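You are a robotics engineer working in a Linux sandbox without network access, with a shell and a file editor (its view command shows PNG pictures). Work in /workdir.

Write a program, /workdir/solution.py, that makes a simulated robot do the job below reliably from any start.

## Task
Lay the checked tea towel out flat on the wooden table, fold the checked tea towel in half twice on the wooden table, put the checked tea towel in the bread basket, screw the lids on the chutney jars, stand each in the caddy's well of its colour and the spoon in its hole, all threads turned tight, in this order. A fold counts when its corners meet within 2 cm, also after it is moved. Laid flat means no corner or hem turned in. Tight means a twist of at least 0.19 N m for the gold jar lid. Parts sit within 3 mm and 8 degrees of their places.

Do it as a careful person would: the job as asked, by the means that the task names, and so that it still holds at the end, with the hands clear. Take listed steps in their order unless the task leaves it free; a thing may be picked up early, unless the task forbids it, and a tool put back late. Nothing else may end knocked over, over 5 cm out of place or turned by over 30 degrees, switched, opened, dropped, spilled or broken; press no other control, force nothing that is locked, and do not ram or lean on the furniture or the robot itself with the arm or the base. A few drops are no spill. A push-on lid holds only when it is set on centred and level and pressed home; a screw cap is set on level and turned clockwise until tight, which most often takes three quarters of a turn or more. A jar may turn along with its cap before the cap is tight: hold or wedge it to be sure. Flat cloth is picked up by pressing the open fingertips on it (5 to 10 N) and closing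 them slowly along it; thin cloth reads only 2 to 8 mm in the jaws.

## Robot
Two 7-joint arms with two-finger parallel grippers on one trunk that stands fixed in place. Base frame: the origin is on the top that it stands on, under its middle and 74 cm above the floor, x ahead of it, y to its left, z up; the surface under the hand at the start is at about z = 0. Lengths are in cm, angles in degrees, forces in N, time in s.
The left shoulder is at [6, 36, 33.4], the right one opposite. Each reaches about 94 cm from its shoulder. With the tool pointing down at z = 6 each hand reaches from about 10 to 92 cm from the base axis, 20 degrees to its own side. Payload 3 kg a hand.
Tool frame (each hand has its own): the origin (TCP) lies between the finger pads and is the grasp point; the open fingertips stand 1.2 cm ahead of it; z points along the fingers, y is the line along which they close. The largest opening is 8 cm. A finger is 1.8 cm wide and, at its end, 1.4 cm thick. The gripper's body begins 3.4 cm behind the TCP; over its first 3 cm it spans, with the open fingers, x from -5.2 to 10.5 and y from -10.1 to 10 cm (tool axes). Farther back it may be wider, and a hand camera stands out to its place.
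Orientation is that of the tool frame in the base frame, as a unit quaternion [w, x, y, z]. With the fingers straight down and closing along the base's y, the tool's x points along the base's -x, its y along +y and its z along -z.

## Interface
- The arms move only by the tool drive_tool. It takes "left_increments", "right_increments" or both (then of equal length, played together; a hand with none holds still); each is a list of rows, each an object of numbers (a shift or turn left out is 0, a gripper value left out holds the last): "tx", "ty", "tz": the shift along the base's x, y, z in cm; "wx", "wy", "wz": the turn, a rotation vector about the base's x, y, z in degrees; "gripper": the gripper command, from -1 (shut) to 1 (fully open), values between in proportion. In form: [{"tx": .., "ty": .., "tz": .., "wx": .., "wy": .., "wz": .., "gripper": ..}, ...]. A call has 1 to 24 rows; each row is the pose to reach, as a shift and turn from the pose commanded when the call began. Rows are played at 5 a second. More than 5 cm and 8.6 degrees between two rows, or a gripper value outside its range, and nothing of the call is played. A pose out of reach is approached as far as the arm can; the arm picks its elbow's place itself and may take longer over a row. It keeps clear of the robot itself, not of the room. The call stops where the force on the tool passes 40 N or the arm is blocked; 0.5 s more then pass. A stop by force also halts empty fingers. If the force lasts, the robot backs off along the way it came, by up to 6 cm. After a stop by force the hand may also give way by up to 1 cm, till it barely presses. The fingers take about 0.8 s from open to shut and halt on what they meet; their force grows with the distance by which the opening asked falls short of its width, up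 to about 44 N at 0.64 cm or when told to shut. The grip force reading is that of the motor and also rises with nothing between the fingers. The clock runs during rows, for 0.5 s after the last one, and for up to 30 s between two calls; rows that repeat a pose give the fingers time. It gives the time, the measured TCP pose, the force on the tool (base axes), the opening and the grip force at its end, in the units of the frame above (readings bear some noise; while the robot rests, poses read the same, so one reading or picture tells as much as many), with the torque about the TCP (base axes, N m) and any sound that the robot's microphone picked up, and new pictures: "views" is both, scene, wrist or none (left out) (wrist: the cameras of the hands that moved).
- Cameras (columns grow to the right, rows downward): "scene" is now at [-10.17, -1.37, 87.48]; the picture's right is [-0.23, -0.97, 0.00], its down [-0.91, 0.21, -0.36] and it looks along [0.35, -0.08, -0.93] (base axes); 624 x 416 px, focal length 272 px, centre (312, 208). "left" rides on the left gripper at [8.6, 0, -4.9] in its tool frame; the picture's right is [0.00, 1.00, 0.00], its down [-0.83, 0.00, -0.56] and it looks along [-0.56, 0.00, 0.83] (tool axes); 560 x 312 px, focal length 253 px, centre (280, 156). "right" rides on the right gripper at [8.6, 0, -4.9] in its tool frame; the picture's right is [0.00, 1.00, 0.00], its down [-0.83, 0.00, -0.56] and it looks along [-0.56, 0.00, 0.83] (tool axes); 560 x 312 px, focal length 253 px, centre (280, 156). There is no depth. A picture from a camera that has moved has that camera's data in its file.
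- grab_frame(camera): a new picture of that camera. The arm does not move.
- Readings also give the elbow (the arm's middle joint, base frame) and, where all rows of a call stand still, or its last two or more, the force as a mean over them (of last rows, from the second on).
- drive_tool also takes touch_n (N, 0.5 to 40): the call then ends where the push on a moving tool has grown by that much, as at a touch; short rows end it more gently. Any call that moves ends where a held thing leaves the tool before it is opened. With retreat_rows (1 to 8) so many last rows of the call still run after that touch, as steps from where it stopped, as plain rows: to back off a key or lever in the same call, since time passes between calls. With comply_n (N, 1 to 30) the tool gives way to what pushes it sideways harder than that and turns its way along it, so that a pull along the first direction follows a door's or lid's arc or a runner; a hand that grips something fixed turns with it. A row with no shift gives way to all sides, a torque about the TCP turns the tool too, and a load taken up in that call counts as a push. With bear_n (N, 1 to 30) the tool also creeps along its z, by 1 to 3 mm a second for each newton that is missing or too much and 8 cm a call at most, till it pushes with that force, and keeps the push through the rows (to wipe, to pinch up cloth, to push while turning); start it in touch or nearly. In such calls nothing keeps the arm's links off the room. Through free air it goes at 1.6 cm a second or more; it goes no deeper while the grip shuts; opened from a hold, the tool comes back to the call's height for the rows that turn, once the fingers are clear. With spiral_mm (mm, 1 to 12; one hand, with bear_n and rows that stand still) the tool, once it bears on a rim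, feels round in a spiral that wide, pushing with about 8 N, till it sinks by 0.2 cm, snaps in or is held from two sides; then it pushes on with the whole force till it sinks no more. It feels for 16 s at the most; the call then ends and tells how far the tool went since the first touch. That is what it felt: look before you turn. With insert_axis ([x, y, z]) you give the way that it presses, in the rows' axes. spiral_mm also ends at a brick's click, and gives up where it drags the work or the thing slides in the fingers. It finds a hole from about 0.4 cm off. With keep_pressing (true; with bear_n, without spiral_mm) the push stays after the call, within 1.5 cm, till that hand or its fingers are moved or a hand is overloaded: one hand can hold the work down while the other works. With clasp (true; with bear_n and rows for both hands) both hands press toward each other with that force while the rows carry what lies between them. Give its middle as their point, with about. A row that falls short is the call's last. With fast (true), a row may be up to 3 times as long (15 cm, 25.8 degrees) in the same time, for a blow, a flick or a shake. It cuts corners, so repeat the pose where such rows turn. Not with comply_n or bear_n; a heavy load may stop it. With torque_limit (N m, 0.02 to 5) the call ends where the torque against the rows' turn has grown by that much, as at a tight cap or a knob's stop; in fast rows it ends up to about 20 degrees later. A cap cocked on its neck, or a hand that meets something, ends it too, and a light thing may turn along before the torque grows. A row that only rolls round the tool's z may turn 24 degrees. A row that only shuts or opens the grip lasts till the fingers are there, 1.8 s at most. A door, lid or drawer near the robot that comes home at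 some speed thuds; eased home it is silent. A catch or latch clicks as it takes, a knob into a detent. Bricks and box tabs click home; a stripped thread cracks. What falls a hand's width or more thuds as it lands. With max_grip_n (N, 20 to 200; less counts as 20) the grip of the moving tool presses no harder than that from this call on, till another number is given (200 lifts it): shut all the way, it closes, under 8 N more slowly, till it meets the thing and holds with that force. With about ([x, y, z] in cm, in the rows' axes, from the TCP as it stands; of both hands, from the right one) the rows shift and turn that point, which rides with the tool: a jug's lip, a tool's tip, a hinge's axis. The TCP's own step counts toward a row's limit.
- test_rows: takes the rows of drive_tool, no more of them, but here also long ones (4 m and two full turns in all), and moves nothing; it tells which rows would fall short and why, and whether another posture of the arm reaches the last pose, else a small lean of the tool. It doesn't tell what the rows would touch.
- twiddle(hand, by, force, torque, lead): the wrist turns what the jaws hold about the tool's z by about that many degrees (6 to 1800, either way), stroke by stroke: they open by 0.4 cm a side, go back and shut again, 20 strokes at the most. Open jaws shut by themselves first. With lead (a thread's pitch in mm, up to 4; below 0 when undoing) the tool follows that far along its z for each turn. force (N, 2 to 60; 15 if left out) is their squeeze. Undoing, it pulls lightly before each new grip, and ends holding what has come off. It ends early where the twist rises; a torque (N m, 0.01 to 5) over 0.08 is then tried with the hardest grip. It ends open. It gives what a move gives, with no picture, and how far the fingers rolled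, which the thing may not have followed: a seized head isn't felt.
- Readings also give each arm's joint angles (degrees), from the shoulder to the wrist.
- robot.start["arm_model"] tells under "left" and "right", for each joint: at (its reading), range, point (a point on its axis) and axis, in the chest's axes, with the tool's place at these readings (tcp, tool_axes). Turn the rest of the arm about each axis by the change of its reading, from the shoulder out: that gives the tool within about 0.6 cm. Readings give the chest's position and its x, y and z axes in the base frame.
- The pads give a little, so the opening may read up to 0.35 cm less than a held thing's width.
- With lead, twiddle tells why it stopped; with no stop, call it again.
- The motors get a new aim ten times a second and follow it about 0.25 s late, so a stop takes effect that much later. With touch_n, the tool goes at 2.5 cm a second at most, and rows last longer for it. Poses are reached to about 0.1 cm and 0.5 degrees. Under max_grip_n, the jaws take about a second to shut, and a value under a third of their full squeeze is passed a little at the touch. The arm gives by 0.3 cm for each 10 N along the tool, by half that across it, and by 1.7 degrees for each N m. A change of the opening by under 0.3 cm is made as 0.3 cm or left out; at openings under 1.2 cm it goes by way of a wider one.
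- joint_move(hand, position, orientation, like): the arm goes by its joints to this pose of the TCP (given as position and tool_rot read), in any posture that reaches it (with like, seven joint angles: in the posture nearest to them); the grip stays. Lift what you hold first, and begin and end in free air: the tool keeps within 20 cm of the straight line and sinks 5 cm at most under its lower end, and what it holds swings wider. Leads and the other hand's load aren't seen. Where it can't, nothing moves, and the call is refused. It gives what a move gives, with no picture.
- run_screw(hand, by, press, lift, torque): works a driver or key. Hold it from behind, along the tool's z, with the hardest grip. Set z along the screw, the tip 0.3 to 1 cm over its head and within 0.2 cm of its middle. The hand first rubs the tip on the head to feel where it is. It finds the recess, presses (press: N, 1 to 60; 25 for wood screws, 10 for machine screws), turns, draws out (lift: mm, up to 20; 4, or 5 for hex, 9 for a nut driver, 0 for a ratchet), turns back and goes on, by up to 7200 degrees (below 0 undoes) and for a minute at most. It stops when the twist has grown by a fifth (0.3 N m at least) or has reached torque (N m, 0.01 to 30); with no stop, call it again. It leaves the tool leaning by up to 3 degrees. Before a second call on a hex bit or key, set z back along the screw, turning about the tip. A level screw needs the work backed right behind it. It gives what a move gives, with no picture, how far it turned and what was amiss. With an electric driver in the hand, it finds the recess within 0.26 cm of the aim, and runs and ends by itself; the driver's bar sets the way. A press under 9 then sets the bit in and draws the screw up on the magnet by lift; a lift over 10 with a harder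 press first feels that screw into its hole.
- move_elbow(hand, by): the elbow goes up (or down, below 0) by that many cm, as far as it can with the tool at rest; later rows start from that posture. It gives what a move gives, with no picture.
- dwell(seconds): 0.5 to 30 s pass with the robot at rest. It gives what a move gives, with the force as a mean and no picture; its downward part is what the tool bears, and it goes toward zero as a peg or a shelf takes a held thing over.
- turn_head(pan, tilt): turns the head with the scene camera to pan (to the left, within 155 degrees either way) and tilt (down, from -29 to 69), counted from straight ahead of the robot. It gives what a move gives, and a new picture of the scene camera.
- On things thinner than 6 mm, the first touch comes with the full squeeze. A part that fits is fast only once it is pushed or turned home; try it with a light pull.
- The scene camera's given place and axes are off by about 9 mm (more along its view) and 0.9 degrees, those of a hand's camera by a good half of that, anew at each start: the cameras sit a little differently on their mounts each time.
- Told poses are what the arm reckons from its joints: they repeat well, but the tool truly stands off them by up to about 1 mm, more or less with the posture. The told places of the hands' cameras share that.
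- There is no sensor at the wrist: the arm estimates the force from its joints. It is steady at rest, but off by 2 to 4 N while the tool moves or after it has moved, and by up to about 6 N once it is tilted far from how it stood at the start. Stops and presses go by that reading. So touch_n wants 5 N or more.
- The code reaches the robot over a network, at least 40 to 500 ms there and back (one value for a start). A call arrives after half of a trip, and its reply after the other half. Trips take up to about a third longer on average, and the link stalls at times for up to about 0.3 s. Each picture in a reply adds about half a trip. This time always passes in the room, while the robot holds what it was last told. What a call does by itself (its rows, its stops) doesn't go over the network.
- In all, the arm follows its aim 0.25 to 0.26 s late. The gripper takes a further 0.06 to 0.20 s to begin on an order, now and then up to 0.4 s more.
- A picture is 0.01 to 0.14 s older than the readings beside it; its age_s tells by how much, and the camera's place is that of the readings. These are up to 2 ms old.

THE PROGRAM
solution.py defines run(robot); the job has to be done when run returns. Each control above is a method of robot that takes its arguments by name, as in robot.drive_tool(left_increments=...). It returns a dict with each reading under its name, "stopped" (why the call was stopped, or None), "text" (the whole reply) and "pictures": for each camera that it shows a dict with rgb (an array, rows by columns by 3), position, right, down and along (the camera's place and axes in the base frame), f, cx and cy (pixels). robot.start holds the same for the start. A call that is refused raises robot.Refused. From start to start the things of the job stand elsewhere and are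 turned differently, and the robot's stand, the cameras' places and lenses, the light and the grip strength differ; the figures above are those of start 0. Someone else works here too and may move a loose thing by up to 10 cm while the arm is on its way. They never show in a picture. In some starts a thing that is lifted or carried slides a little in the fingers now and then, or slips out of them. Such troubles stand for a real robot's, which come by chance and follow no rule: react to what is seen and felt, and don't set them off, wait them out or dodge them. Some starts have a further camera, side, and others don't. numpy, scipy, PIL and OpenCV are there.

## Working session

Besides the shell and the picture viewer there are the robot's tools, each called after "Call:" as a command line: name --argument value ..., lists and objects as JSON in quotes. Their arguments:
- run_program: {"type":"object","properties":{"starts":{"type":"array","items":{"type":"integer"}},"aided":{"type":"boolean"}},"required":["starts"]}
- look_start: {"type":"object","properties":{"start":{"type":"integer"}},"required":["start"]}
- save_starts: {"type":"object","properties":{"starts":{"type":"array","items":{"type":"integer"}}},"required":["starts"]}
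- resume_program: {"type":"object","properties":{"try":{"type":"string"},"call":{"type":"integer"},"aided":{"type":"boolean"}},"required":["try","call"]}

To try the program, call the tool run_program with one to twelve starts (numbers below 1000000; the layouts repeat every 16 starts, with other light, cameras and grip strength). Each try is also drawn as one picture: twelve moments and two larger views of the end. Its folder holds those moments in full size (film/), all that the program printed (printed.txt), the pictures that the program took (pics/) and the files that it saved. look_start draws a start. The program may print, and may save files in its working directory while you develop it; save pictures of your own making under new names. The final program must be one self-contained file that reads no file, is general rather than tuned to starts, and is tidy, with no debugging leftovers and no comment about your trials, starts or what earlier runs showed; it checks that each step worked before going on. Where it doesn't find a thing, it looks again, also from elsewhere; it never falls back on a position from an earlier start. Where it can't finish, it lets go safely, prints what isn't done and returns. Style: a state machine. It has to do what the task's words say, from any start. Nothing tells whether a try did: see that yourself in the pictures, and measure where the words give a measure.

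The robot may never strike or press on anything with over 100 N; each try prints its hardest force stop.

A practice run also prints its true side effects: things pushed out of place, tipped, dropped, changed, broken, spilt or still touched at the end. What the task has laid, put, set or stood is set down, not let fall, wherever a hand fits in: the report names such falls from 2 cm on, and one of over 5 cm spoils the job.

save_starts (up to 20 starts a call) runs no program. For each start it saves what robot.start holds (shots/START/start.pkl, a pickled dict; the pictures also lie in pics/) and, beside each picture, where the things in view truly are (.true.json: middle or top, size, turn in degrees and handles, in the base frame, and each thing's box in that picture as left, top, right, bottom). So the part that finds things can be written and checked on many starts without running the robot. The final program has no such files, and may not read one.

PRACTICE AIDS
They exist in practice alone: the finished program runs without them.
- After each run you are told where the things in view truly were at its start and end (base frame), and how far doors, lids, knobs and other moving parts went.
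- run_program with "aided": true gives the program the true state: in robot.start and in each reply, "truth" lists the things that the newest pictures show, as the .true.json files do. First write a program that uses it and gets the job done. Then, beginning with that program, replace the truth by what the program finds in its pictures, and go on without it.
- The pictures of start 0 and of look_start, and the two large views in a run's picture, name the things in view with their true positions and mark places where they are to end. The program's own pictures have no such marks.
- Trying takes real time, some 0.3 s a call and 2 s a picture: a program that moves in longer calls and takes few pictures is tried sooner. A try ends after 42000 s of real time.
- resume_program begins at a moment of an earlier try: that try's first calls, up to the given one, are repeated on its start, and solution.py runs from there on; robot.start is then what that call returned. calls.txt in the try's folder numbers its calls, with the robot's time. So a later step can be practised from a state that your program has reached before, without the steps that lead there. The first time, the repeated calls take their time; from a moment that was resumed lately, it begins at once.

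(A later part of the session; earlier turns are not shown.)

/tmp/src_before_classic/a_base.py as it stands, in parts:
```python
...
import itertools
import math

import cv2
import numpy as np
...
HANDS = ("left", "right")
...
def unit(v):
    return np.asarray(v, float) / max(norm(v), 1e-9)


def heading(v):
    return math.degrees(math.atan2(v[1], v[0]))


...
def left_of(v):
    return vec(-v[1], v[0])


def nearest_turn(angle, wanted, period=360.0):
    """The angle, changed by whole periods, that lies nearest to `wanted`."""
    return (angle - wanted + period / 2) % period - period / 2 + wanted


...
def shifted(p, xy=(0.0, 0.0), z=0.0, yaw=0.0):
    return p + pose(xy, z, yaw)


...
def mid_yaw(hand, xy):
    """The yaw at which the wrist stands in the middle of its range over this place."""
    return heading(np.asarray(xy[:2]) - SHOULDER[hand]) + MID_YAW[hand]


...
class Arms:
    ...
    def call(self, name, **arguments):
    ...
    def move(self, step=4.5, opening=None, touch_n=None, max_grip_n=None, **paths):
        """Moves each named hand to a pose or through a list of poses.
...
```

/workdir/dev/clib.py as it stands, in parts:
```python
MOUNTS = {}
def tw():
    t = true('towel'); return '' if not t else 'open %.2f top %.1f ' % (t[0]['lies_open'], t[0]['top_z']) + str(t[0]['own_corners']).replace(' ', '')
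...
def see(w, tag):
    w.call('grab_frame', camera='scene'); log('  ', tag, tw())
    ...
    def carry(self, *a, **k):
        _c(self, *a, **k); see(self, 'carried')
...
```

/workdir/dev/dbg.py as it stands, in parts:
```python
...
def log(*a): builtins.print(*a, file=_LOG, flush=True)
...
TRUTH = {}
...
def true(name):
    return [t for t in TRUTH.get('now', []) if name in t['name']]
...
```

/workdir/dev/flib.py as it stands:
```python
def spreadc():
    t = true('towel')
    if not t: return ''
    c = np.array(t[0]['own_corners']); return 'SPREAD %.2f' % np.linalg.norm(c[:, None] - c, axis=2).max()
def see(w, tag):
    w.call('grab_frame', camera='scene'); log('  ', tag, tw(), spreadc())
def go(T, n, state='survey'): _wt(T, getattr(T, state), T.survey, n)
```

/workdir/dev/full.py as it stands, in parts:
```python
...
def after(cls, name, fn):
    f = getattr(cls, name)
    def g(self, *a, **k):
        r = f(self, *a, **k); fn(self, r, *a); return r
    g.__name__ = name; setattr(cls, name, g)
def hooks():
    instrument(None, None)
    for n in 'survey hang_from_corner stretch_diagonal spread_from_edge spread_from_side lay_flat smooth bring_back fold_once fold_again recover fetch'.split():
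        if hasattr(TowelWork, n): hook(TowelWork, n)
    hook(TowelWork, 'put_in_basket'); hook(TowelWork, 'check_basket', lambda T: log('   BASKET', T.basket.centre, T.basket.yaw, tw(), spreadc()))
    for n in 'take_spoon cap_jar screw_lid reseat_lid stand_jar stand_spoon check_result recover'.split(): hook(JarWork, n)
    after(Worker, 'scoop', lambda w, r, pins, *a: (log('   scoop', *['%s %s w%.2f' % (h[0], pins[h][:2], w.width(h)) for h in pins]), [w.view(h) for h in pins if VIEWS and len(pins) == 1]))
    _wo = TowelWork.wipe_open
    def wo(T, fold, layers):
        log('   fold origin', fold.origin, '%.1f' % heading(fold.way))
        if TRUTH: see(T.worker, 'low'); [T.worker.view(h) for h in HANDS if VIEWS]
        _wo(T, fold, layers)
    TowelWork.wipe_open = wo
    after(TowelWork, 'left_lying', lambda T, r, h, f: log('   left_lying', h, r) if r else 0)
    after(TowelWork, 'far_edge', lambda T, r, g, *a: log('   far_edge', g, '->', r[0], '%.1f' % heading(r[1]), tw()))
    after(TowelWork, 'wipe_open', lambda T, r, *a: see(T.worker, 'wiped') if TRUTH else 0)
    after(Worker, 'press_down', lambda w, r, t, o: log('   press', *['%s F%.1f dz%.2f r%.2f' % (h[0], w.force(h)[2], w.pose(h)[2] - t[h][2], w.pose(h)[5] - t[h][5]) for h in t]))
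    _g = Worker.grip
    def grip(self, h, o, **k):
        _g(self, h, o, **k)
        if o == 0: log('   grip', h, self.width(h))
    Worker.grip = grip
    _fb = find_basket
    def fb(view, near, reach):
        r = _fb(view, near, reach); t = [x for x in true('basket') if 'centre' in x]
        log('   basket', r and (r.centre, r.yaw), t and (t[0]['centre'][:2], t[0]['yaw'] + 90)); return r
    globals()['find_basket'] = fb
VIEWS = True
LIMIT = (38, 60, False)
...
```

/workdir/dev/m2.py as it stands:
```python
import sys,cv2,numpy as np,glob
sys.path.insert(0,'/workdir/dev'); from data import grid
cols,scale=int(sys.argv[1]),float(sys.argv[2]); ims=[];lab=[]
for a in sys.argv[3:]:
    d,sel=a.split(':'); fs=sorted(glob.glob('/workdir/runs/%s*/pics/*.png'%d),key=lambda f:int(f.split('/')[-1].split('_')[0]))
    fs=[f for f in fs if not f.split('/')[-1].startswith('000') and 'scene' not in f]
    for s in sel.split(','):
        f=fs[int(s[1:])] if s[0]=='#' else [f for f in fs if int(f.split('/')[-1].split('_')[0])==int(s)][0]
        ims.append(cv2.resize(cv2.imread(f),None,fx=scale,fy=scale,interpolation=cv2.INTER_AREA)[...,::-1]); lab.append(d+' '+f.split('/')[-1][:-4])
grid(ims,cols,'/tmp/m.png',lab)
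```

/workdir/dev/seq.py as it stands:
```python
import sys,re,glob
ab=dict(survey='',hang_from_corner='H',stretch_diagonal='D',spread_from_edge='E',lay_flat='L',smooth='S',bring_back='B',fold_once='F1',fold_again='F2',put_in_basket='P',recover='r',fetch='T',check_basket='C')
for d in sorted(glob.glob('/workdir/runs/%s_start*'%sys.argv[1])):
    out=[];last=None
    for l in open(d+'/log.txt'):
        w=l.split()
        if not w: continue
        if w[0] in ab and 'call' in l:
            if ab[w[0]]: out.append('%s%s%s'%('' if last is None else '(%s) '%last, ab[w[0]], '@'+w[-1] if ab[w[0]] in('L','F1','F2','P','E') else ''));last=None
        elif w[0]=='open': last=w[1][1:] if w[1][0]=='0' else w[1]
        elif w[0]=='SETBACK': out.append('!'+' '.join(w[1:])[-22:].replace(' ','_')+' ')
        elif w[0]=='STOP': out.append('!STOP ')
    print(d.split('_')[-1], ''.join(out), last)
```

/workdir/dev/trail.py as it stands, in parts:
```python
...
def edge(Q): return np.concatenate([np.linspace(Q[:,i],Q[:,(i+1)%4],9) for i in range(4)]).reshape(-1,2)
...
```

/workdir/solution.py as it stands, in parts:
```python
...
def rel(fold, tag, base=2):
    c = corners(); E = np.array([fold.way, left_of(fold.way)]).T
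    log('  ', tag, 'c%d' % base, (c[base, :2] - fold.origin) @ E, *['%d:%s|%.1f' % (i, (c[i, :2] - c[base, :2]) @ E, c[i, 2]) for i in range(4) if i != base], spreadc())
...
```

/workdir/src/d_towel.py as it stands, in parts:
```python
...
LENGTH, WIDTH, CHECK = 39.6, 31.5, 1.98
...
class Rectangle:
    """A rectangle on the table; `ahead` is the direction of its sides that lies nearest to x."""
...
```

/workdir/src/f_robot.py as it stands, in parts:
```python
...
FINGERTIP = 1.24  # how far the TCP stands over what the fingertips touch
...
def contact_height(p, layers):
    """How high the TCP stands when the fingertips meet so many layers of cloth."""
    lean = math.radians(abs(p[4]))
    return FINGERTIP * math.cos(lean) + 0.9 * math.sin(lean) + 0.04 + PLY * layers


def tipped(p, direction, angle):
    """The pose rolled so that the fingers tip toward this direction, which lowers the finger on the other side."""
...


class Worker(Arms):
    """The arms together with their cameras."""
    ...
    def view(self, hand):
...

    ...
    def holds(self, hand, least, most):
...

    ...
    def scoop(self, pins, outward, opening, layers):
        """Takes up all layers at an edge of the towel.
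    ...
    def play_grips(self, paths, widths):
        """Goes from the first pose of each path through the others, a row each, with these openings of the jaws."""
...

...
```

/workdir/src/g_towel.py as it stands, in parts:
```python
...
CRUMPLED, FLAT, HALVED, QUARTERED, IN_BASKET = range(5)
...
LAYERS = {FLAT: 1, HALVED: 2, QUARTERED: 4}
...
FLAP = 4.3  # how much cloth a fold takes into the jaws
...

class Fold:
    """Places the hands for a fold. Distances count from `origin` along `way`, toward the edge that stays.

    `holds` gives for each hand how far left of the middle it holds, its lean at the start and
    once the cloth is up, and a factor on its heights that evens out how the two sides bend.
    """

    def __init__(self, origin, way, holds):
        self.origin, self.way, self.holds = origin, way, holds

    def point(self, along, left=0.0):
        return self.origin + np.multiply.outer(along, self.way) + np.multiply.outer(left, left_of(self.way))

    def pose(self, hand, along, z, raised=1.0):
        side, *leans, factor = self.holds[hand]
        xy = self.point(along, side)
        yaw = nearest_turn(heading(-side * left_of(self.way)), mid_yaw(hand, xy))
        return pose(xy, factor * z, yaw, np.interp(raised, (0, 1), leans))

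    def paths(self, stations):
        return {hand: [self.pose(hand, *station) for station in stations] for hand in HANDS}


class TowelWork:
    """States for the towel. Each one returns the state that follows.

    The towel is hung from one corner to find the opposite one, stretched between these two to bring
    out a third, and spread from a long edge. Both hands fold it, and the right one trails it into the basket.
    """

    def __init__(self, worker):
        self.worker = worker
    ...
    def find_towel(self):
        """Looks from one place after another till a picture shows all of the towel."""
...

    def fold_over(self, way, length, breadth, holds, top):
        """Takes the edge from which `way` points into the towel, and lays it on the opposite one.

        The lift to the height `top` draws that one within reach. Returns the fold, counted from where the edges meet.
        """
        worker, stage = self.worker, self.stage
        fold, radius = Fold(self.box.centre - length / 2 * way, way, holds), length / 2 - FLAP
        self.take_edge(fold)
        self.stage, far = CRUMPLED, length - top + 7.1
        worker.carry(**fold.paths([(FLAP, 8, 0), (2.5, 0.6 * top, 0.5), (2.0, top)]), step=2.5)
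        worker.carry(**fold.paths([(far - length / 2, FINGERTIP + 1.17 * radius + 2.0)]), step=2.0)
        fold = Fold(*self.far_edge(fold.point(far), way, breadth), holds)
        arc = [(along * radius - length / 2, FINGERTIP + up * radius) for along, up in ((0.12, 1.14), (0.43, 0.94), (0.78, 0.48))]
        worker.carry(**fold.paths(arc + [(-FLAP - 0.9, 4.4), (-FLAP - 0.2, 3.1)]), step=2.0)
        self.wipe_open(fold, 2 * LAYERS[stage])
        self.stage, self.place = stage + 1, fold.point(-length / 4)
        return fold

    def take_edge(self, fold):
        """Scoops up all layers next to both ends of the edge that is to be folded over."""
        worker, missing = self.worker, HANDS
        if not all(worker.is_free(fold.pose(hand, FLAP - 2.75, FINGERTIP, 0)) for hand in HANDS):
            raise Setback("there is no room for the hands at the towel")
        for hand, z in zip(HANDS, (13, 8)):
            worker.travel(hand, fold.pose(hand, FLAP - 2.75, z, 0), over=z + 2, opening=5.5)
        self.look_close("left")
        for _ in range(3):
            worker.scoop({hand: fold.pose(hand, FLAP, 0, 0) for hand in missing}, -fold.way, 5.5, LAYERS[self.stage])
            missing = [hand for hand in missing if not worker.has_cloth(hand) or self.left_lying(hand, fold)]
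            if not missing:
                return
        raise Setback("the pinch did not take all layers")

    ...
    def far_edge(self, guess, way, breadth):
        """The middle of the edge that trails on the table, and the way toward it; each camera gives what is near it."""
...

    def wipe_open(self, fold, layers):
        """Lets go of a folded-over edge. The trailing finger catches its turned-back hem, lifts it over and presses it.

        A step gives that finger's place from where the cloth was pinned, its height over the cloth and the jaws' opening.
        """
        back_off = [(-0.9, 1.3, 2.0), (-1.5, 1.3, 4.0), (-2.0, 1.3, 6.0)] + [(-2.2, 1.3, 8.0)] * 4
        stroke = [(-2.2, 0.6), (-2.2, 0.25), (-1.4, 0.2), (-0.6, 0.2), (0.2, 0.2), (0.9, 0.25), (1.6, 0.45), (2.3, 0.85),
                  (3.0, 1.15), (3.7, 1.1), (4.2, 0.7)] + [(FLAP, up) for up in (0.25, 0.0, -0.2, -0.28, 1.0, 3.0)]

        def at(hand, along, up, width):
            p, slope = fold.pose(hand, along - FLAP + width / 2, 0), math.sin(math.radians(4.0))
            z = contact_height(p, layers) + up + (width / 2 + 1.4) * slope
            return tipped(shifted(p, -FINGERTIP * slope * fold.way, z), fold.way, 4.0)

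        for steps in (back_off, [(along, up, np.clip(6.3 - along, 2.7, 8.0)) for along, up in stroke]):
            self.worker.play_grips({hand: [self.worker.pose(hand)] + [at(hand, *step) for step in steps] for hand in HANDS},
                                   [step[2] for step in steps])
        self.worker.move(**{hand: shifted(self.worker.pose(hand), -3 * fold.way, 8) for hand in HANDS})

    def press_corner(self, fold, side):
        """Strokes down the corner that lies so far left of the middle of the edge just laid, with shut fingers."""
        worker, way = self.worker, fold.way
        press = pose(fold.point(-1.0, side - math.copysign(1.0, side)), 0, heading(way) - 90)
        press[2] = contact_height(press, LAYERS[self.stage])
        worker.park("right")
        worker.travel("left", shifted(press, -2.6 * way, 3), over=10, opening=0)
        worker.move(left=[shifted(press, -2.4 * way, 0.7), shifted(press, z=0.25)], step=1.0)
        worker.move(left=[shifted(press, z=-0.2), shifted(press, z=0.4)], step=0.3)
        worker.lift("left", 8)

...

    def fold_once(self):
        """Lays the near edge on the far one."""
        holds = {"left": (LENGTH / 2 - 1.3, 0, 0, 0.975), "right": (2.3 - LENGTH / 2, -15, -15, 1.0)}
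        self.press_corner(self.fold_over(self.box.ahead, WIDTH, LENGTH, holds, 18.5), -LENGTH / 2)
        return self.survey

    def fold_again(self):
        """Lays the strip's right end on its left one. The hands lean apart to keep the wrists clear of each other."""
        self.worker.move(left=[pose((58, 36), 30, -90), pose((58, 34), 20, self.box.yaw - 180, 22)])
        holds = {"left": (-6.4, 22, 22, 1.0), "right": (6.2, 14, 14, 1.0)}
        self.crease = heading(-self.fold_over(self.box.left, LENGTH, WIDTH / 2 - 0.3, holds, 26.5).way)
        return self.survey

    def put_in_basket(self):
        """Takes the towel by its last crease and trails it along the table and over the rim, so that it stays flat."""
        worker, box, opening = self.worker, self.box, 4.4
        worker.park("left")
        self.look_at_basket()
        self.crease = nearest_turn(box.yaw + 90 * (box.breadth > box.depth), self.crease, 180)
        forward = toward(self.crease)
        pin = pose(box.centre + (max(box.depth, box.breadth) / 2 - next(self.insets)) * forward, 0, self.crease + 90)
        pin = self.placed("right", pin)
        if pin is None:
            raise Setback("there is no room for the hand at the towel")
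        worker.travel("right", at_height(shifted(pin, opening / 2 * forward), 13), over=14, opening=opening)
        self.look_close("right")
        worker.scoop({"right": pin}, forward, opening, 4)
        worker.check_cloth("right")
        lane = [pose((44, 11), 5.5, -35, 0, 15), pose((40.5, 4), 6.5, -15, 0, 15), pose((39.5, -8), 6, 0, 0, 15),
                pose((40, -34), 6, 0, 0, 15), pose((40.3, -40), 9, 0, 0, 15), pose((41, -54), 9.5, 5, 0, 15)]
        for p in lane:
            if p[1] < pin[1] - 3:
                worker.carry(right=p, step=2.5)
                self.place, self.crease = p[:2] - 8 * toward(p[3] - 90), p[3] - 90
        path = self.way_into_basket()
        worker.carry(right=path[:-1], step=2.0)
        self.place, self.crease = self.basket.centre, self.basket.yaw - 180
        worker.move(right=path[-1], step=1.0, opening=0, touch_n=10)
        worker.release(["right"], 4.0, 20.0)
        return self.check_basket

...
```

```bash
cd /workdir && python3 - <<'EOF'
p='src/g_towel.py'; s=open(p).read()
a=s.index('class Fold:'); b=s.index('class TowelWork:')
s=s[:a]+'''class Fold:
    """Places the hands for a fold. Distances count from `origin` along `way`, toward the edge that stays.

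    `holds` gives for each hand how far left of the middle it holds, its lean, and a factor on its
    heights that evens out how the two sides bend.
    """

    def __init__(self, origin, way, holds):
        self.origin, self.way, self.holds = origin, way, holds

    def point(self, along, left=0.0):
        return self.origin + np.multiply.outer(along, self.way) + np.multiply.outer(left, left_of(self.way))

    def pose(self, hand, along, z, aside=0.0):
        side, lean, factor = self.holds[hand]
        xy = self.point(along, side + aside)
        return pose(xy, factor * z, nearest_turn(heading(-side * left_of(self.way)), mid_yaw(hand, xy)), lean)

    def paths(self, stations):
        return {hand: [self.pose(hand, *station) for station in stations] for hand in HANDS}


'''+s[b:]
a=s.index('    def fold_over'); b=s.index('    def take_edge')
s=s[:a]+'''    def fold_over(self, way, length, breadth, holds, top, far, aside=0.0):
        """Takes the edge from which `way` points into the towel, and lays it on the opposite one.

        The lift to the height `top`, which may swerve `aside`, draws that one within reach, to about `far`.
        The more cloth the jaws have taken, the nearer it comes. Returns the fold, counted from where the edges meet.
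        """
        worker, stage = self.worker, self.stage
        fold = Fold(self.box.centre - length / 2 * way, way, holds)
        self.take_edge(fold)
        self.stage = CRUMPLED
        worker.carry(**fold.paths([(FLAP, 8, 0.3 * aside), (2.5, 0.6 * top, aside), (2.0, top, aside)]), step=2.5)
        worker.carry(**fold.paths([(far - length / 2, top - 4.0, aside)]), step=2.0)
        expected = fold.point(far)
        fold = Fold(*self.far_edge(expected, way, breadth), holds)
        flap = FLAP + float(np.clip(0.8 * (expected - fold.origin) @ way, -1.5, 1.5))
        radius = length / 2 - flap
        arc = [(along * radius - length / 2, FINGERTIP + up * radius) for along, up in ((0.12, 1.14), (0.43, 0.94), (0.78, 0.48))]
        worker.carry(**fold.paths(arc + [(-flap - 0.9, 4.4), (-flap - 0.2, 3.1)]), step=2.0)
        self.wipe_open(fold, flap, 2 * LAYERS[stage])
        self.stage, self.place = stage + 1, fold.point(-length / 4)
        return fold

'''+s[b:]
s=s.replace("FINGERTIP, 0)) for hand in HANDS):","FINGERTIP)) for hand in HANDS):").replace("fold.pose(hand, FLAP - 2.75, z, 0)","fold.pose(hand, FLAP - 2.75, z)").replace("fold.pose(hand, FLAP, 0, 0)","fold.pose(hand, FLAP, 0)")
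a=s.index('    def wipe_open'); b=s.index('    def press_corner')
s=s[:a]+'''    def wipe_open(self, fold, flap, layers):
        """Lets go of a folded-over edge. The trailing finger catches its turned-back hem, lifts it over and presses it.

        A step gives that finger's place from where the cloth was pinned, its height over the cloth and the jaws' opening.
        """
        back_off = [(-0.9, 1.3, 2.0), (-1.5, 1.3, 4.0), (-2.0, 1.3, 6.0)] + [(-2.2, 1.3, 8.0)] * 4
        stroke = [(-2.2, 0.6), (-2.2, 0.25), (-1.4, 0.2), (-0.6, 0.2), (0.2, 0.2), (0.9, 0.25), (1.6, 0.4), (2.3, 0.7),
                  (3.0, 0.95), (3.7, 0.9), (4.2, 0.6)] + [(FLAP, up) for up in (0.25, 0.0, -0.2, -0.28, 1.0, 3.0)]

        def at(hand, along, up, width):
            roll = np.interp(along, (0.2, 3.0), (4, 13))
            p = fold.pose(hand, min(along - flap, (along - FLAP) * flap / FLAP, key=abs) + width / 2, 0)
            slope = math.sin(math.radians(roll))
            z = contact_height(p, layers) + up + (width / 2 + 1.4) * slope
            return tipped(shifted(p, -FINGERTIP * slope * fold.way, z), fold.way, roll)

        for steps in (back_off, [(along, up, np.clip(6.3 - along, 2.7, 8.0)) for along, up in stroke]):
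            self.worker.play_grips({hand: [self.worker.pose(hand)] + [at(hand, *step) for step in steps] for hand in HANDS},
                                   [step[2] for step in steps])
        self.worker.move(**{hand: shifted(self.worker.pose(hand), -3 * fold.way, 8) for hand in HANDS})

'''+s[b:]
s=s.replace("p = fold.pose(hand, min(along - flap, (along - FLAP) * flap / FLAP, key=abs) + width / 2, 0)","p = fold.pose(hand, along + np.interp(along, (0, FLAP), (-flap, -FLAP)) + width / 2, 0)")
s=s.replace('holds = {"left": (LENGTH / 2 - 1.3, 0, 0, 0.975), "right": (2.3 - LENGTH / 2, -15, -15, 1.0)}','holds = {"left": (LENGTH / 2 - 1.3, 0, 0.975), "right": (2.3 - LENGTH / 2, -15, 1.0)}')
s=s.replace("holds, 18.5), -LENGTH / 2)","holds, 18.5, 20.1), -LENGTH / 2)")
s=s.replace('holds = {"left": (-6.4, 22, 22, 1.0), "right": (6.2, 14, 14, 1.0)}','holds = {"left": (-6.4, 22, 1.0), "right": (6.2, 14, 1.0)}')
s=s.replace("holds, 26.5).way)","holds, 26.5, 21.1, 2.5).way)")
open(p,'w').write(s)
p='dev/full.py'; s=open(p).read()
a=s.index('    _wo = TowelWork.wipe_open'); b=s.index("    after(TowelWork, 'left_lying'")
s=s[:a]+'''    _wo, _pg = TowelWork.wipe_open, Worker.play_grips
    def wo(T, fold, flap, layers):
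        w = T.worker
        def pg(w, *a):
            r = _pg(w, *a)
            if 'out of reach' in w.reading['text']: log('   SHORT', w.reading['text'].split('\\n')[-1][:150])
            if TRUTH and VIEWS: [w.view(h) for h in HANDS]; rel(fold, 'step')
            return r
        if TRUTH: w.call('grab_frame', camera='scene'); rel(fold, 'low flap %.2f' % flap)
        Worker.play_grips = pg
        try: _wo(T, fold, flap, layers)
        finally: Worker.play_grips = _pg
        if TRUTH: w.call('grab_frame', camera='scene'); rel(fold, 'wiped')
        LAST[:] = [fold]
    TowelWork.wipe_open = wo
'''+s[b:]
s=s.replace("    after(TowelWork, 'wipe_open', lambda T, r, *a: see(T.worker, 'wiped') if TRUTH else 0)\n","")
s=s.replace("log('   far_edge', g, '->', r[0], '%.1f' % heading(r[1]), tw())","log('   far_edge', g, r[0] - g, '%.1f' % heading(r[1]))")
s=s.replace("VIEWS = True","""def rel(fold, tag):
    t = true('towel')
    if not t: return
    c = np.array(t[0]['own_corners']); E = np.array([fold.way, left_of(fold.way)]).T; q = (c[:, :2] - fold.origin) @ E
    log('  ', tag, *['%d:(%.1f,%.1f|%.1f)' % (i, *q[i], c[i, 2]) for i in range(4)], spreadc() if abs(fold.way[1]) > .7 else '')
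LAST = []
VIEWS = True""")
open(p,'w').write(s)
EOF
cat > dev/f9.py <<'EOF'
def x2(T, holds={"left": (-6.4, 22, 1.0), "right": (6.2, 14, 1.0)}, top=26.5, far=21.1, aside=2.5):
    w = T.worker; l, r = w.pose('left')[:2], w.pose('right')[:2]; way = -left_of(unit(r - l))
    T.box = Rectangle(l + 6.4 * left_of(way) + (LENGTH / 2 - FLAP + 2.75) * way, heading(way) - 90, 16, 40); T.stage = HALVED
    T.take_edge = lambda fold: w.scoop({h: fold.pose(h, FLAP, 0) for h in HANDS}, -fold.way, 5.5, 2)
    fold = T.fold_over(way, LENGTH, WIDTH / 2 - .3, holds, top, far, aside)
    w.move(**{h: fold.pose(h, -10, 5.5) for h in HANDS}, opening=8); [w.view(h) for h in HANDS]; return fold
EOF
cat > dev/r.sh <<'EOF'
#!/bin/bash
cd /workdir; for n in "$@"; do grep -h -v -E "^(MOUNTS|WOOD|POSTS|variant|end call)|  press l|open 0" runs/${n}_start*/log.txt | cut -c1-200; done; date
EOF
dev/build.sh dev/clib.py dev/flib.py dev/f9.py src/z_main.py dev/full.py dev/r5.py; cat > dev/resume.txt <<'EOF'
114_start6 2 1 204 x2(T)
114_start6 2 1 209 x2(T)
EOF
echo 0 > dev/variant.txt
```

```text
(no output)
```

Call:
resume_program --try "122_start6" --call 204 --aided true

```text
start 6: the program ran to its end; ended at 388 s after 21 calls; force stops 0; side effects: none; picture: runs/129_start6/film.png
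truly, at the start (base frame, cm): checked tea towel middle [22.6, -24.2, 1.8], its own corners [[19.6, -16.6, 0.1], [14.1, -22.2, 2.0], [29.0, -35.4, 0.3], [36.9, -20.6, 0.1]], 31% lying open; wooden table top [36.9, -26.2, 0.0], turned -90.0 degrees; bread basket top [22.2, -57.5, 0.5], turned -87.0 degrees; wooden caddy middle [20.6, 4.2, 1.2], turned -80.0 degrees; cilantro chutney jar middle [31.3, 18.7, 3.0], turned -92.0 degrees; tomato chutney jar middle [23.5, 18.9, 3.0], turned -92.0 degrees; chutney spoon middle [19.5, 15.8, 6.3], turned -92.0 degrees; gold jar lid middle [15.7, 19.1, 1.1], turned -92.0 degrees; gold jar lid middle [7.9, 19.3, 1.1], turned -92.0 degrees; leaflet middle [63.0, -21.8, 13.3], turned -87.0 degrees; bread basket middle [22.2, -57.5, 2.0], turned -87.0 degrees
truly, at the end (base frame, cm): checked tea towel middle [54.0, 24.8, 0.5], its own corners [[63.8, 33.6, 0.1], [63.4, 31.8, 2.1], [62.2, 31.7, 0.1], [63.0, 31.4, 0.1]], 28% lying open; wooden table top [36.9, -26.2, 0.0], turned -90.0 degrees; wooden caddy middle [20.6, 4.2, 1.2], turned -80.0 degrees; cilantro chutney jar middle [31.3, 18.7, 3.0], turned -92.0 degrees; tomato chutney jar middle [23.5, 18.9, 3.0], turned -92.0 degrees; chutney spoon middle [19.5, 15.8, 6.3], turned -92.0 degrees; gold jar lid middle [15.7, 19.1, 1.1], turned -92.0 degrees; gold jar lid middle [7.9, 19.3, 1.1], turned -92.0 degrees; narrow dish middle [19.6, 19.0, 1.3], turned -92.0 degrees; leaflet middle [68.1, 21.0, -20.2], turned -90.0 degrees; grey drying tray middle [40.9, 18.0, -31.8], turned -90.0 degrees; leaflet middle [63.0, -21.8, 13.3], turned -87.0 degrees
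```

Call:
resume_program --try "115_start6" --call 209 --aided true

```text
start 6: the program ran to its end; ended at 395 s after 21 calls; force stops 0; side effects: none; picture: runs/130_start6/film.png
truly, at the start (base frame, cm): checked tea towel middle [22.6, -24.2, 1.8], its own corners [[19.6, -16.6, 0.1], [14.1, -22.2, 2.0], [29.0, -35.4, 0.3], [36.9, -20.6, 0.1]], 31% lying open; wooden table top [36.9, -26.2, 0.0], turned -90.0 degrees; bread basket top [22.2, -57.5, 0.5], turned -87.0 degrees; wooden caddy middle [20.6, 4.2, 1.2], turned -80.0 degrees; cilantro chutney jar middle [31.3, 18.7, 3.0], turned -92.0 degrees; tomato chutney jar middle [23.5, 18.9, 3.0], turned -92.0 degrees; chutney spoon middle [19.5, 15.8, 6.3], turned -92.0 degrees; gold jar lid middle [15.7, 19.1, 1.1], turned -92.0 degrees; gold jar lid middle [7.9, 19.3, 1.1], turned -92.0 degrees; leaflet middle [63.0, -21.8, 13.3], turned -87.0 degrees; bread basket middle [22.2, -57.5, 2.0], turned -87.0 degrees
truly, at the end (base frame, cm): checked tea towel middle [52.2, 25.7, 0.5], its own corners [[62.3, 33.7, 0.5], [62.2, 31.9, 1.0], [60.2, 33.1, 0.1], [61.6, 32.4, 0.1]], 27% lying open; wooden table top [36.9, -26.2, 0.0], turned -90.0 degrees; bread basket top [22.2, -57.5, 0.5], turned -87.0 degrees; wooden caddy middle [20.6, 4.2, 1.2], turned -80.0 degrees; cilantro chutney jar middle [31.3, 18.7, 3.0], turned -92.0 degrees; tomato chutney jar middle [23.5, 18.9, 3.0], turned -92.0 degrees; gold jar lid middle [15.7, 19.1, 1.1], turned -92.0 degrees; gold jar lid middle [7.9, 19.3, 1.1], turned -92.0 degrees; narrow dish middle [19.6, 19.0, 1.3], turned -92.0 degrees; leaflet middle [68.1, 21.0, -20.2], turned -90.0 degrees; grey drying tray middle [40.9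, 18.0, -31.8], turned -90.0 degrees
```

```bash
cd /workdir && dev/r.sh 129 130; python3 dev/m2.py 3 1 129:#-6,#-4,#-2,#-5,#-3,#-1 130:#-6,#-4,#-2,#-5,#-3,#-1
```

```text
['114_start6', '2', '1', '204', 'x2(T)']
   scoop l [60.53 17.37] w0.61 r [47.94 17.89] w0.44
   far_edge [54.83 34.42] [ 0.86 -0.82] 77.0
   low flap 4.93 0:(-5.4,-7.8|2.1) 1:(-5.3,-7.6|1.5) 2:(-0.4,-6.8|0.1) 3:(-0.6,-7.5|0.8) SPREAD 5.48
   step 0:(-5.6,-7.5|1.3) 1:(-5.6,-7.7|1.0) 2:(-0.4,-6.8|0.1) 3:(-0.5,-7.6|0.4) SPREAD 5.38
   step 0:(1.8,-7.9|0.1) 1:(-0.0,-7.9|2.1) 2:(-0.4,-6.8|0.1) 3:(-0.5,-7.6|0.1) SPREAD 2.72
   wiped 0:(1.8,-7.9|0.1) 1:(-0.0,-7.9|2.1) 2:(-0.4,-6.8|0.1) 3:(-0.5,-7.6|0.1) SPREAD 2.72
['114_start6', '2', '1', '209', 'x2(T)']
   scoop l [60.4  17.11] w0.39 r [47.82 17.77] w0.47
   far_edge [54.9  34.22] [-0.97  0.36] 78.8
   low flap 4.05 0:(-4.5,-7.8|2.1) 1:(-4.4,-7.7|2.1) 2:(-0.2,-6.3|0.1) 3:(-0.7,-7.8|0.7) SPREAD 4.96
   step 0:(0.5,-8.2|1.3) 1:(-1.4,-8.1|1.4) 2:(-0.2,-6.3|0.1) 3:(-0.7,-7.9|0.2) SPREAD 2.49
   step 0:(0.8,-8.4|0.5) 1:(-1.0,-8.6|1.0) 2:(-0.2,-6.4|0.1) 3:(-0.6,-7.9|0.1) SPREAD 2.50
   wiped 0:(0.8,-8.4|0.5) 1:(-1.0,-8.6|1.0) 2:(-0.2,-6.4|0.1) 3:(-0.6,-7.9|0.1) SPREAD 2.50
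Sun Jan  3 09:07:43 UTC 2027
```

View /tmp/m.png

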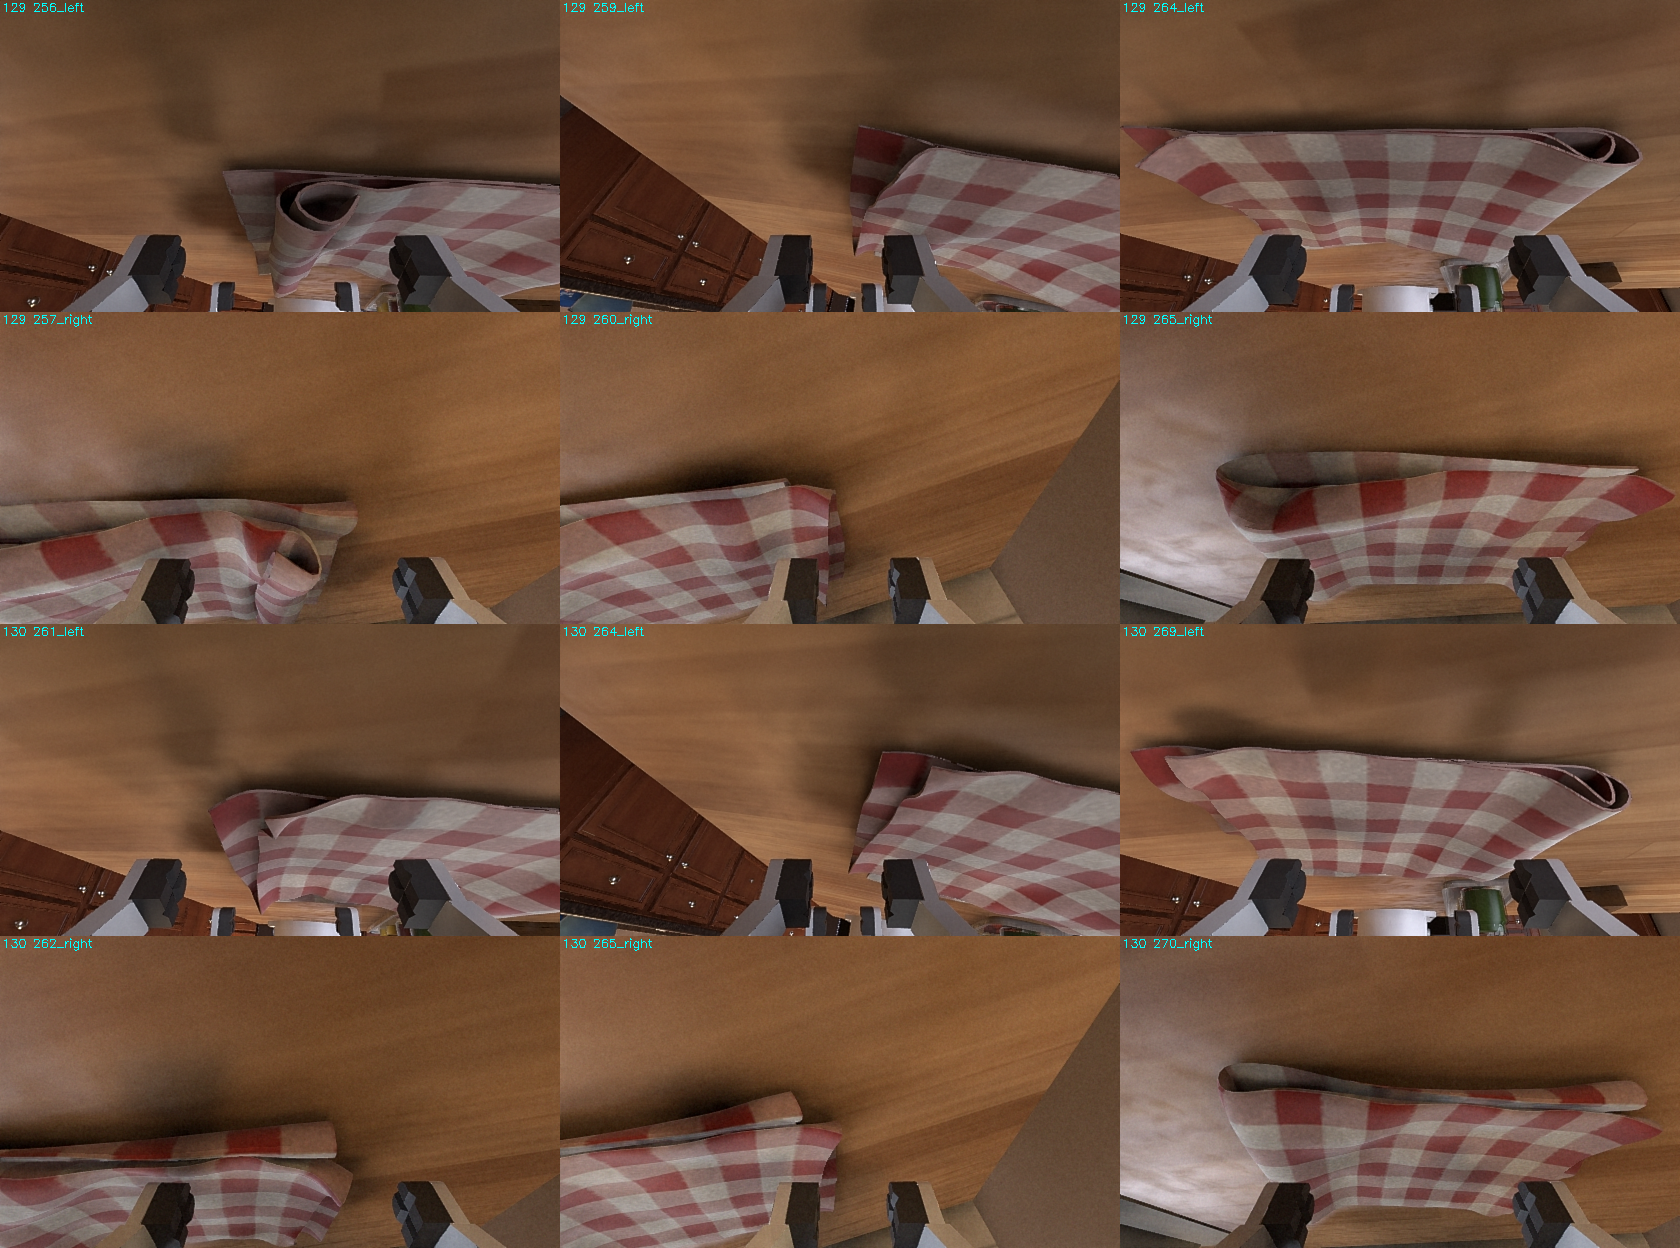

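```bash
cd /workdir; python3 - <<'EOF'
p='src/g_towel.py'; s=open(p).read()
a=s.index('class Fold:'); b=s.index('class TowelWork:')
s=s[:a]+'''class FoldPlan(NamedTuple):
    """How one of the two folds is made."""
    length: float  # from the edge that is taken to the one that stays
    breadth: float
    holds: dict  # for each hand: how far left of the middle it holds, its lean, and a factor on its heights
    top: float  # the lift to this height draws the edge that stays within reach,
    far: float  # about so far from where the other one lay; the more cloth the jaws have taken, the nearer it comes
    swerve: float  # how far to the left the hands go as they lift
    loop: float  # how much more cloth the crease takes up than in a single layer
    drift: float  # how far to the right the upper half spreads as it is laid down


FOLD_PLANS = {
    FLAT: FoldPlan(WIDTH, LENGTH, {"left": (18.5, 0, 0.96), "right": (-17.5, -15, 1.0)}, 18.5, 20.1, 0.0, 0.0, 0.0),
    HALVED: FoldPlan(LENGTH, 15.45, {"left": (-6.4, 22, 1.0), "right": (6.2, 14, 1.0)}, 26.5, 21.1, 2.5, 0.6, 0.6)}


class Fold:
    """Places the hands for a fold. Distances count from `origin` along `way`, toward the edge that stays."""

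    def __init__(self, origin, way, plan):
        self.origin, self.way, self.holds = origin, way, plan.holds

    def point(self, along, left=0.0):
        return self.origin + np.multiply.outer(along, self.way) + np.multiply.outer(left, left_of(self.way))

    def pose(self, hand, along, z, aside=0.0):
        side, lean, factor = self.holds[hand]
        xy = self.point(along, side + aside)
        return pose(xy, factor * z, nearest_turn(heading(-side * left_of(self.way)), mid_yaw(hand, xy)), lean)

    def paths(self, stations):
        return {hand: [self.pose(hand, *station) for station in stations] for hand in HANDS}


'''+s[b:]
a=s.index('    def fold_over'); b=s.index('    def take_edge')
s=s[:a]+'''    def fold_over(self, way):
        """Takes the edge from which `way` points into the towel, and lays it on the opposite one.

        Returns the fold, counted from where the edges meet.
        """
        worker, stage, plan = self.worker, self.stage, FOLD_PLANS[self.stage]
        half, swerve = plan.length / 2, plan.swerve
        fold = Fold(self.box.centre - half * way, way, plan)
        self.take_edge(fold)
        self.stage = CRUMPLED
        worker.carry(**fold.paths([(FLAP, 8, 0.3 * swerve), (2.5, 0.6 * plan.top, swerve), (2.0, plan.top, swerve)]), step=2.5)
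        worker.carry(**fold.paths([(plan.far - half, plan.top - 4.0, swerve)]), step=2.0)
        edge, way = self.far_edge(fold.point(plan.far), way, plan.breadth)
        flap = FLAP + float(np.clip(0.8 * (fold.point(plan.far) - edge) @ fold.way, -1.5, 1.5))
        fold, radius = Fold(edge + plan.drift * left_of(way), way, plan), half - flap - plan.loop
        arc = [(along * radius - half, FINGERTIP + up * radius) for along, up in ((0.12, 1.14), (0.43, 0.94), (0.78, 0.48))]
        worker.carry(**fold.paths(arc + [(-flap - 0.9, 4.4), (-flap - 0.2, 3.1)]), step=2.0)
        self.wipe_open(fold, flap, 2 * LAYERS[stage])
        self.stage, self.place = stage + 1, fold.point(-half / 2)
        self.press_corner(fold, -plan.breadth / 2)
        return fold

'''+s[b:]
a=s.index('    def fold_once'); b=s.index('    def put_in_basket')
s=s[:a]+'''    def fold_once(self):
        """Lays the near edge on the far one."""
        self.fold_over(self.box.ahead)
        return self.survey

    def fold_again(self):
        """Lays the strip's right end on its left one. The hands lean apart to keep the wrists clear of each other."""
        self.worker.move(left=[pose((58, 36), 30, -90), pose((58, 34), 20, self.box.yaw - 180, 22)])
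        self.crease = heading(-self.fold_over(self.box.left).way)
        return self.survey

'''+s[b:]
open(p,'w').write(s)
p='src/a_base.py'; s=open(p).read()
s=s.replace("import math\n","import math\nfrom typing import NamedTuple\n"); open(p,'w').write(s)
p='dev/full.py'; s=open(p).read()
s=s.replace("    after(TowelWork, 'left_lying'","    after(TowelWork, 'press_corner', lambda T, r, f, s: (T.worker.call('grab_frame', camera='scene'), rel(f, 'pressed')) if TRUTH else 0)\n    after(TowelWork, 'left_lying'")
open(p,'w').write(s)
EOF
cat > dev/f9.py <<'EOF'
def x2(T, **k):
    FOLD_PLANS[HALVED] = FOLD_PLANS[HALVED]._replace(**k)
    w = T.worker; l, r = w.pose('left')[:2], w.pose('right')[:2]; way = -left_of(unit(r - l))
    T.box = Rectangle(l + 6.4 * left_of(way) + (LENGTH / 2 - FLAP + 2.75) * way, heading(way) - 90, 16, 40); T.stage = HALVED
    T.take_edge = lambda fold: w.scoop({h: fold.pose(h, FLAP, 0) for h in HANDS}, -fold.way, 5.5, 2)
    T.fold_over(way); T.find_towel()
EOF
dev/build.sh dev/clib.py dev/flib.py dev/f9.py src/z_main.py dev/full.py dev/r5.py; echo 0 > dev/variant.txt
```

```text
(no output)
```

Call:
resume_program --try "122_start6" --call 204 --aided true

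```text
start 6: the program ran to its end; ended at 405 s after 32 calls; force stops 0; side effects: none; picture: runs/131_start6/film.png
truly, at the start (base frame, cm): checked tea towel middle [22.6, -24.2, 1.8], its own corners [[19.6, -16.6, 0.1], [14.1, -22.2, 2.0], [29.0, -35.4, 0.3], [36.9, -20.6, 0.1]], 31% lying open; wooden table top [36.9, -26.2, 0.0], turned -90.0 degrees; bread basket top [22.2, -57.5, 0.5], turned -87.0 degrees; wooden caddy middle [20.6, 4.2, 1.2], turned -80.0 degrees; cilantro chutney jar middle [31.3, 18.7, 3.0], turned -92.0 degrees; tomato chutney jar middle [23.5, 18.9, 3.0], turned -92.0 degrees; chutney spoon middle [19.5, 15.8, 6.3], turned -92.0 degrees; gold jar lid middle [15.7, 19.1, 1.1], turned -92.0 degrees; gold jar lid middle [7.9, 19.3, 1.1], turned -92.0 degrees; leaflet middle [63.0, -21.8, 13.3], turned -87.0 degrees; bread basket middle [22.2, -57.5, 2.0], turned -87.0 degrees
truly, at the end (base frame, cm): checked tea towel middle [53.5, 23.6, 0.4], its own corners [[62.7, 31.7, 1.0], [62.4, 30.2, 2.0], [62.3, 31.6, 0.1], [63.1, 31.2, 0.6]], 26% lying open; wooden table top [36.9, -26.2, 0.0], turned -90.0 degrees; wooden caddy middle [20.6, 4.2, 1.2], turned -80.0 degrees; cilantro chutney jar middle [31.3, 18.7, 3.0], turned -92.0 degrees; tomato chutney jar middle [23.5, 18.9, 3.0], turned -92.0 degrees; chutney spoon middle [19.5, 15.8, 6.3], turned -92.0 degrees; gold jar lid middle [15.7, 19.1, 1.1], turned -92.0 degrees; gold jar lid middle [7.9, 19.3, 1.1], turned -92.0 degrees; bread basket middle [22.2, -57.5, 2.0], turned -87.0 degrees; leaflet middle [63.0, -21.8, 13.3], turned -87.0 degrees
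```

Call:
resume_program --try "115_start6" --call 209 --aided true

```text
start 6: the program ran to its end; ended at 414 s after 32 calls; force stops 0; side effects: none; picture: runs/132_start6/film.png
truly, at the start (base frame, cm): checked tea towel middle [22.6, -24.2, 1.8], its own corners [[19.6, -16.6, 0.1], [14.1, -22.2, 2.0], [29.0, -35.4, 0.3], [36.9, -20.6, 0.1]], 31% lying open; wooden table top [36.9, -26.2, 0.0], turned -90.0 degrees; bread basket top [22.2, -57.5, 0.5], turned -87.0 degrees; wooden caddy middle [20.6, 4.2, 1.2], turned -80.0 degrees; cilantro chutney jar middle [31.3, 18.7, 3.0], turned -92.0 degrees; tomato chutney jar middle [23.5, 18.9, 3.0], turned -92.0 degrees; chutney spoon middle [19.5, 15.8, 6.3], turned -92.0 degrees; gold jar lid middle [15.7, 19.1, 1.1], turned -92.0 degrees; gold jar lid middle [7.9, 19.3, 1.1], turned -92.0 degrees; leaflet middle [63.0, -21.8, 13.3], turned -87.0 degrees; bread basket middle [22.2, -57.5, 2.0], turned -87.0 degrees
truly, at the end (base frame, cm): checked tea towel middle [51.4, 24.9, 0.5], its own corners [[61.3, 31.3, 1.1], [42.8, 25.7, 1.1], [60.4, 32.8, 0.1], [61.7, 32.1, 0.7]], 26% lying open; wooden table top [36.9, -26.2, 0.0], turned -90.0 degrees; bread basket top [22.2, -57.5, 0.5], turned -87.0 degrees; wooden caddy middle [20.6, 4.2, 1.2], turned -80.0 degrees; cilantro chutney jar middle [31.3, 18.7, 3.0], turned -92.0 degrees; tomato chutney jar middle [23.5, 18.9, 3.0], turned -92.0 degrees; chutney spoon middle [19.5, 15.8, 6.3], turned -92.0 degrees; gold jar lid middle [15.7, 19.1, 1.1], turned -92.0 degrees; gold jar lid middle [7.9, 19.3, 1.1], turned -92.0 degrees; bread basket middle [22.2, -57.5, 2.0], turned -87.0 degrees; leaflet middle [63.0, -21.8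, 13.3], turned -87.0 degrees
```

```bash
cd /workdir && dev/r.sh 131 132; python3 dev/seq.py 114
```

```text
['114_start6', '2', '1', '204', 'x2(T)']
   scoop l [60.53 17.37] w0.55 r [47.94 17.89] w0.44
   far_edge [54.83 34.42] [ 1.   -1.01] 76.3
   low flap 5.08 0:(-5.4,-7.9|2.0) 1:(-5.4,-7.5|1.5) 2:(-0.3,-7.3|0.1) 3:(-0.6,-7.9|1.4) SPREAD 5.49
   step 0:(-0.4,-7.7|1.5) 1:(-3.1,-7.5|2.6) 2:(-0.3,-7.3|0.1) 3:(-0.5,-8.1|0.8) SPREAD 3.71
   step 0:(-0.3,-7.6|1.1) 1:(-1.8,-7.7|2.0) 2:(-0.3,-7.3|0.1) 3:(-0.5,-8.2|0.7) SPREAD 2.42
   wiped 0:(-0.3,-7.6|1.1) 1:(-1.8,-7.7|2.0) 2:(-0.3,-7.3|0.1) 3:(-0.5,-8.2|0.7) SPREAD 2.42
   pressed 0:(-0.0,-7.7|1.0) 1:(-1.6,-7.7|2.0) 2:(-0.2,-7.3|0.1) 3:(-0.4,-8.2|0.6) SPREAD 2.36
   look l True [53.19 23.33] 16.1x20.4 y-11.7 s0.51 e0.69 (43.2,15.1|0.79) (59.2,11.8|0.65) (47.4,34.9|0.63) 
['114_start6', '2', '1', '209', 'x2(T)']
   scoop l [60.4  17.11] w0.24 r [47.82 17.77] w0.43
   far_edge [54.9  34.22] [-0.74  0.1 ] 77.9
   low flap 4.25 0:(-4.5,-7.7|1.9) 1:(-13.1,8.4|1.0) 2:(-0.2,-6.9|0.1) 3:(-0.6,-8.2|1.0) SPREAD 20.81
   step 0:(-2.0,-8.1|1.6) 1:(-13.2,8.4|1.1) 2:(-0.2,-6.9|0.1) 3:(-0.6,-8.3|0.8) SPREAD 20.94
   step 0:(-1.2,-8.1|1.1) 1:(-10.8,8.7|1.0) 2:(-0.1,-6.9|0.1) 3:(-0.5,-8.4|0.6) SPREAD 19.99
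   wiped 0:(-1.2,-8.1|1.1) 1:(-10.8,8.7|1.0) 2:(-0.1,-6.9|0.1) 3:(-0.5,-8.4|0.6) SPREAD 19.99
   pressed 0:(-1.5,-8.2|1.1) 1:(-10.8,8.7|1.1) 2:(-0.2,-7.0|0.1) 3:(-0.6,-8.4|0.7) SPREAD 19.96
   look l True [51.77 24.94] 16.3x19.9 y-12.8 s1.04 e0.21 (41.6,16.9|0.88) 
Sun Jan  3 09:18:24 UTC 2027
start0 (.31) HD(.37) E@93(.72) HD(.41) E@144(.52) HD(.42) E@183(.79) L@206(.95) B(.96) B(.97) F1@246!STOP !id_not_take_all_layers r(.96) F1@269(.50) B(.50) B(.50) F2@324(.27) H!STOP D!_the_hand_at_the_towel (.24) r None
start1 (.31) HD(.44) E@91(.75) HD(.35) E@158(.55) HD(.39) E@200(.67) L@239(.97) S(.99) F1@271(.51) B(.51) F2@318(.28) P@356C None
start10 (.31) HD(.46) E@89(.80) L@128!no_longer_where_it_was r(.80) L@146(.98) S(.99) F1@178(.51) B(.50) F2@225(.25) HD!_the_hand_at_the_towel (.32) r(.28) HD(.51) E@317(.52) HD!STOP !e_from_after_the_stop) (.23) r(.69) HD!_3.0,_-90.0,_0.0,_0.0] (.23) r None
start11 (.31) HD(.46) E@89(.76) L@128(.97) S(.99) B(.99) F1@168(.51) B(.50) F2@215(.27) P@253C None
start12 (.31) HD(.31) E@91(.55) HD(.41) E@130(.73) L@169(.96) S(.99) F1@201!STOP (.51) B(.52) HD(.29) E@280(.34) HD(.42) E@322 .52
start2 (.31) HD(.46) E@89(.72) HD(.42) E@140(.55) HD(.38) E@179(.71) L@202(.96) B(.98) HD(.39) E@262(.55) HD(.47) E@301 .49
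start3 (.31) HD(.47) E@89(.73) L@128(.98) B(1.00) F1@160(.50) B(.51) B(.52) F2@215(.27) P@253C None
start6 (.31) HD(.41) E@89(.80) L@112(.98) S(1.00) B(.99) F1@152(.50) B(.51) F2@199!STOP !_30.0,_30.0,_0.0,_0.0] r!30.0,_-20.0,_0.0,_0.0] (.27) P@242C None
start7 (.31) HD(.44) E@89(.71) L@112(.97) S(.99) F1@144(.51) B(.51) F2@191(.27) P@229C None
start8 (.31) HD(.33) E@91(.59) HD(.25) E@133(.34) H!STOP D!_the_hand_at_the_towel (.22) r(.18) HD(.35) E@200(.60) L@223(.95) S(.96) B(.97) F1@263!STOP (.48) B(.48) F2@311!STOP !id_not_take_all_layers r(.48) F2@336!STOP (.27) P@374C None
```

```bash
cd /workdir; ls runs/131_start6/pics | grep png | tr '\n' ' '; python3 dev/m2.py 3 1 131:#-5,#-3,#-1,#-4,#-2
```

```text
243_left.png 250_left.png 251_right.png 253_scene.png 255_left.png 256_right.png 258_left.png 259_right.png 261_scene.png 273_scene.png 276_left.png 
```

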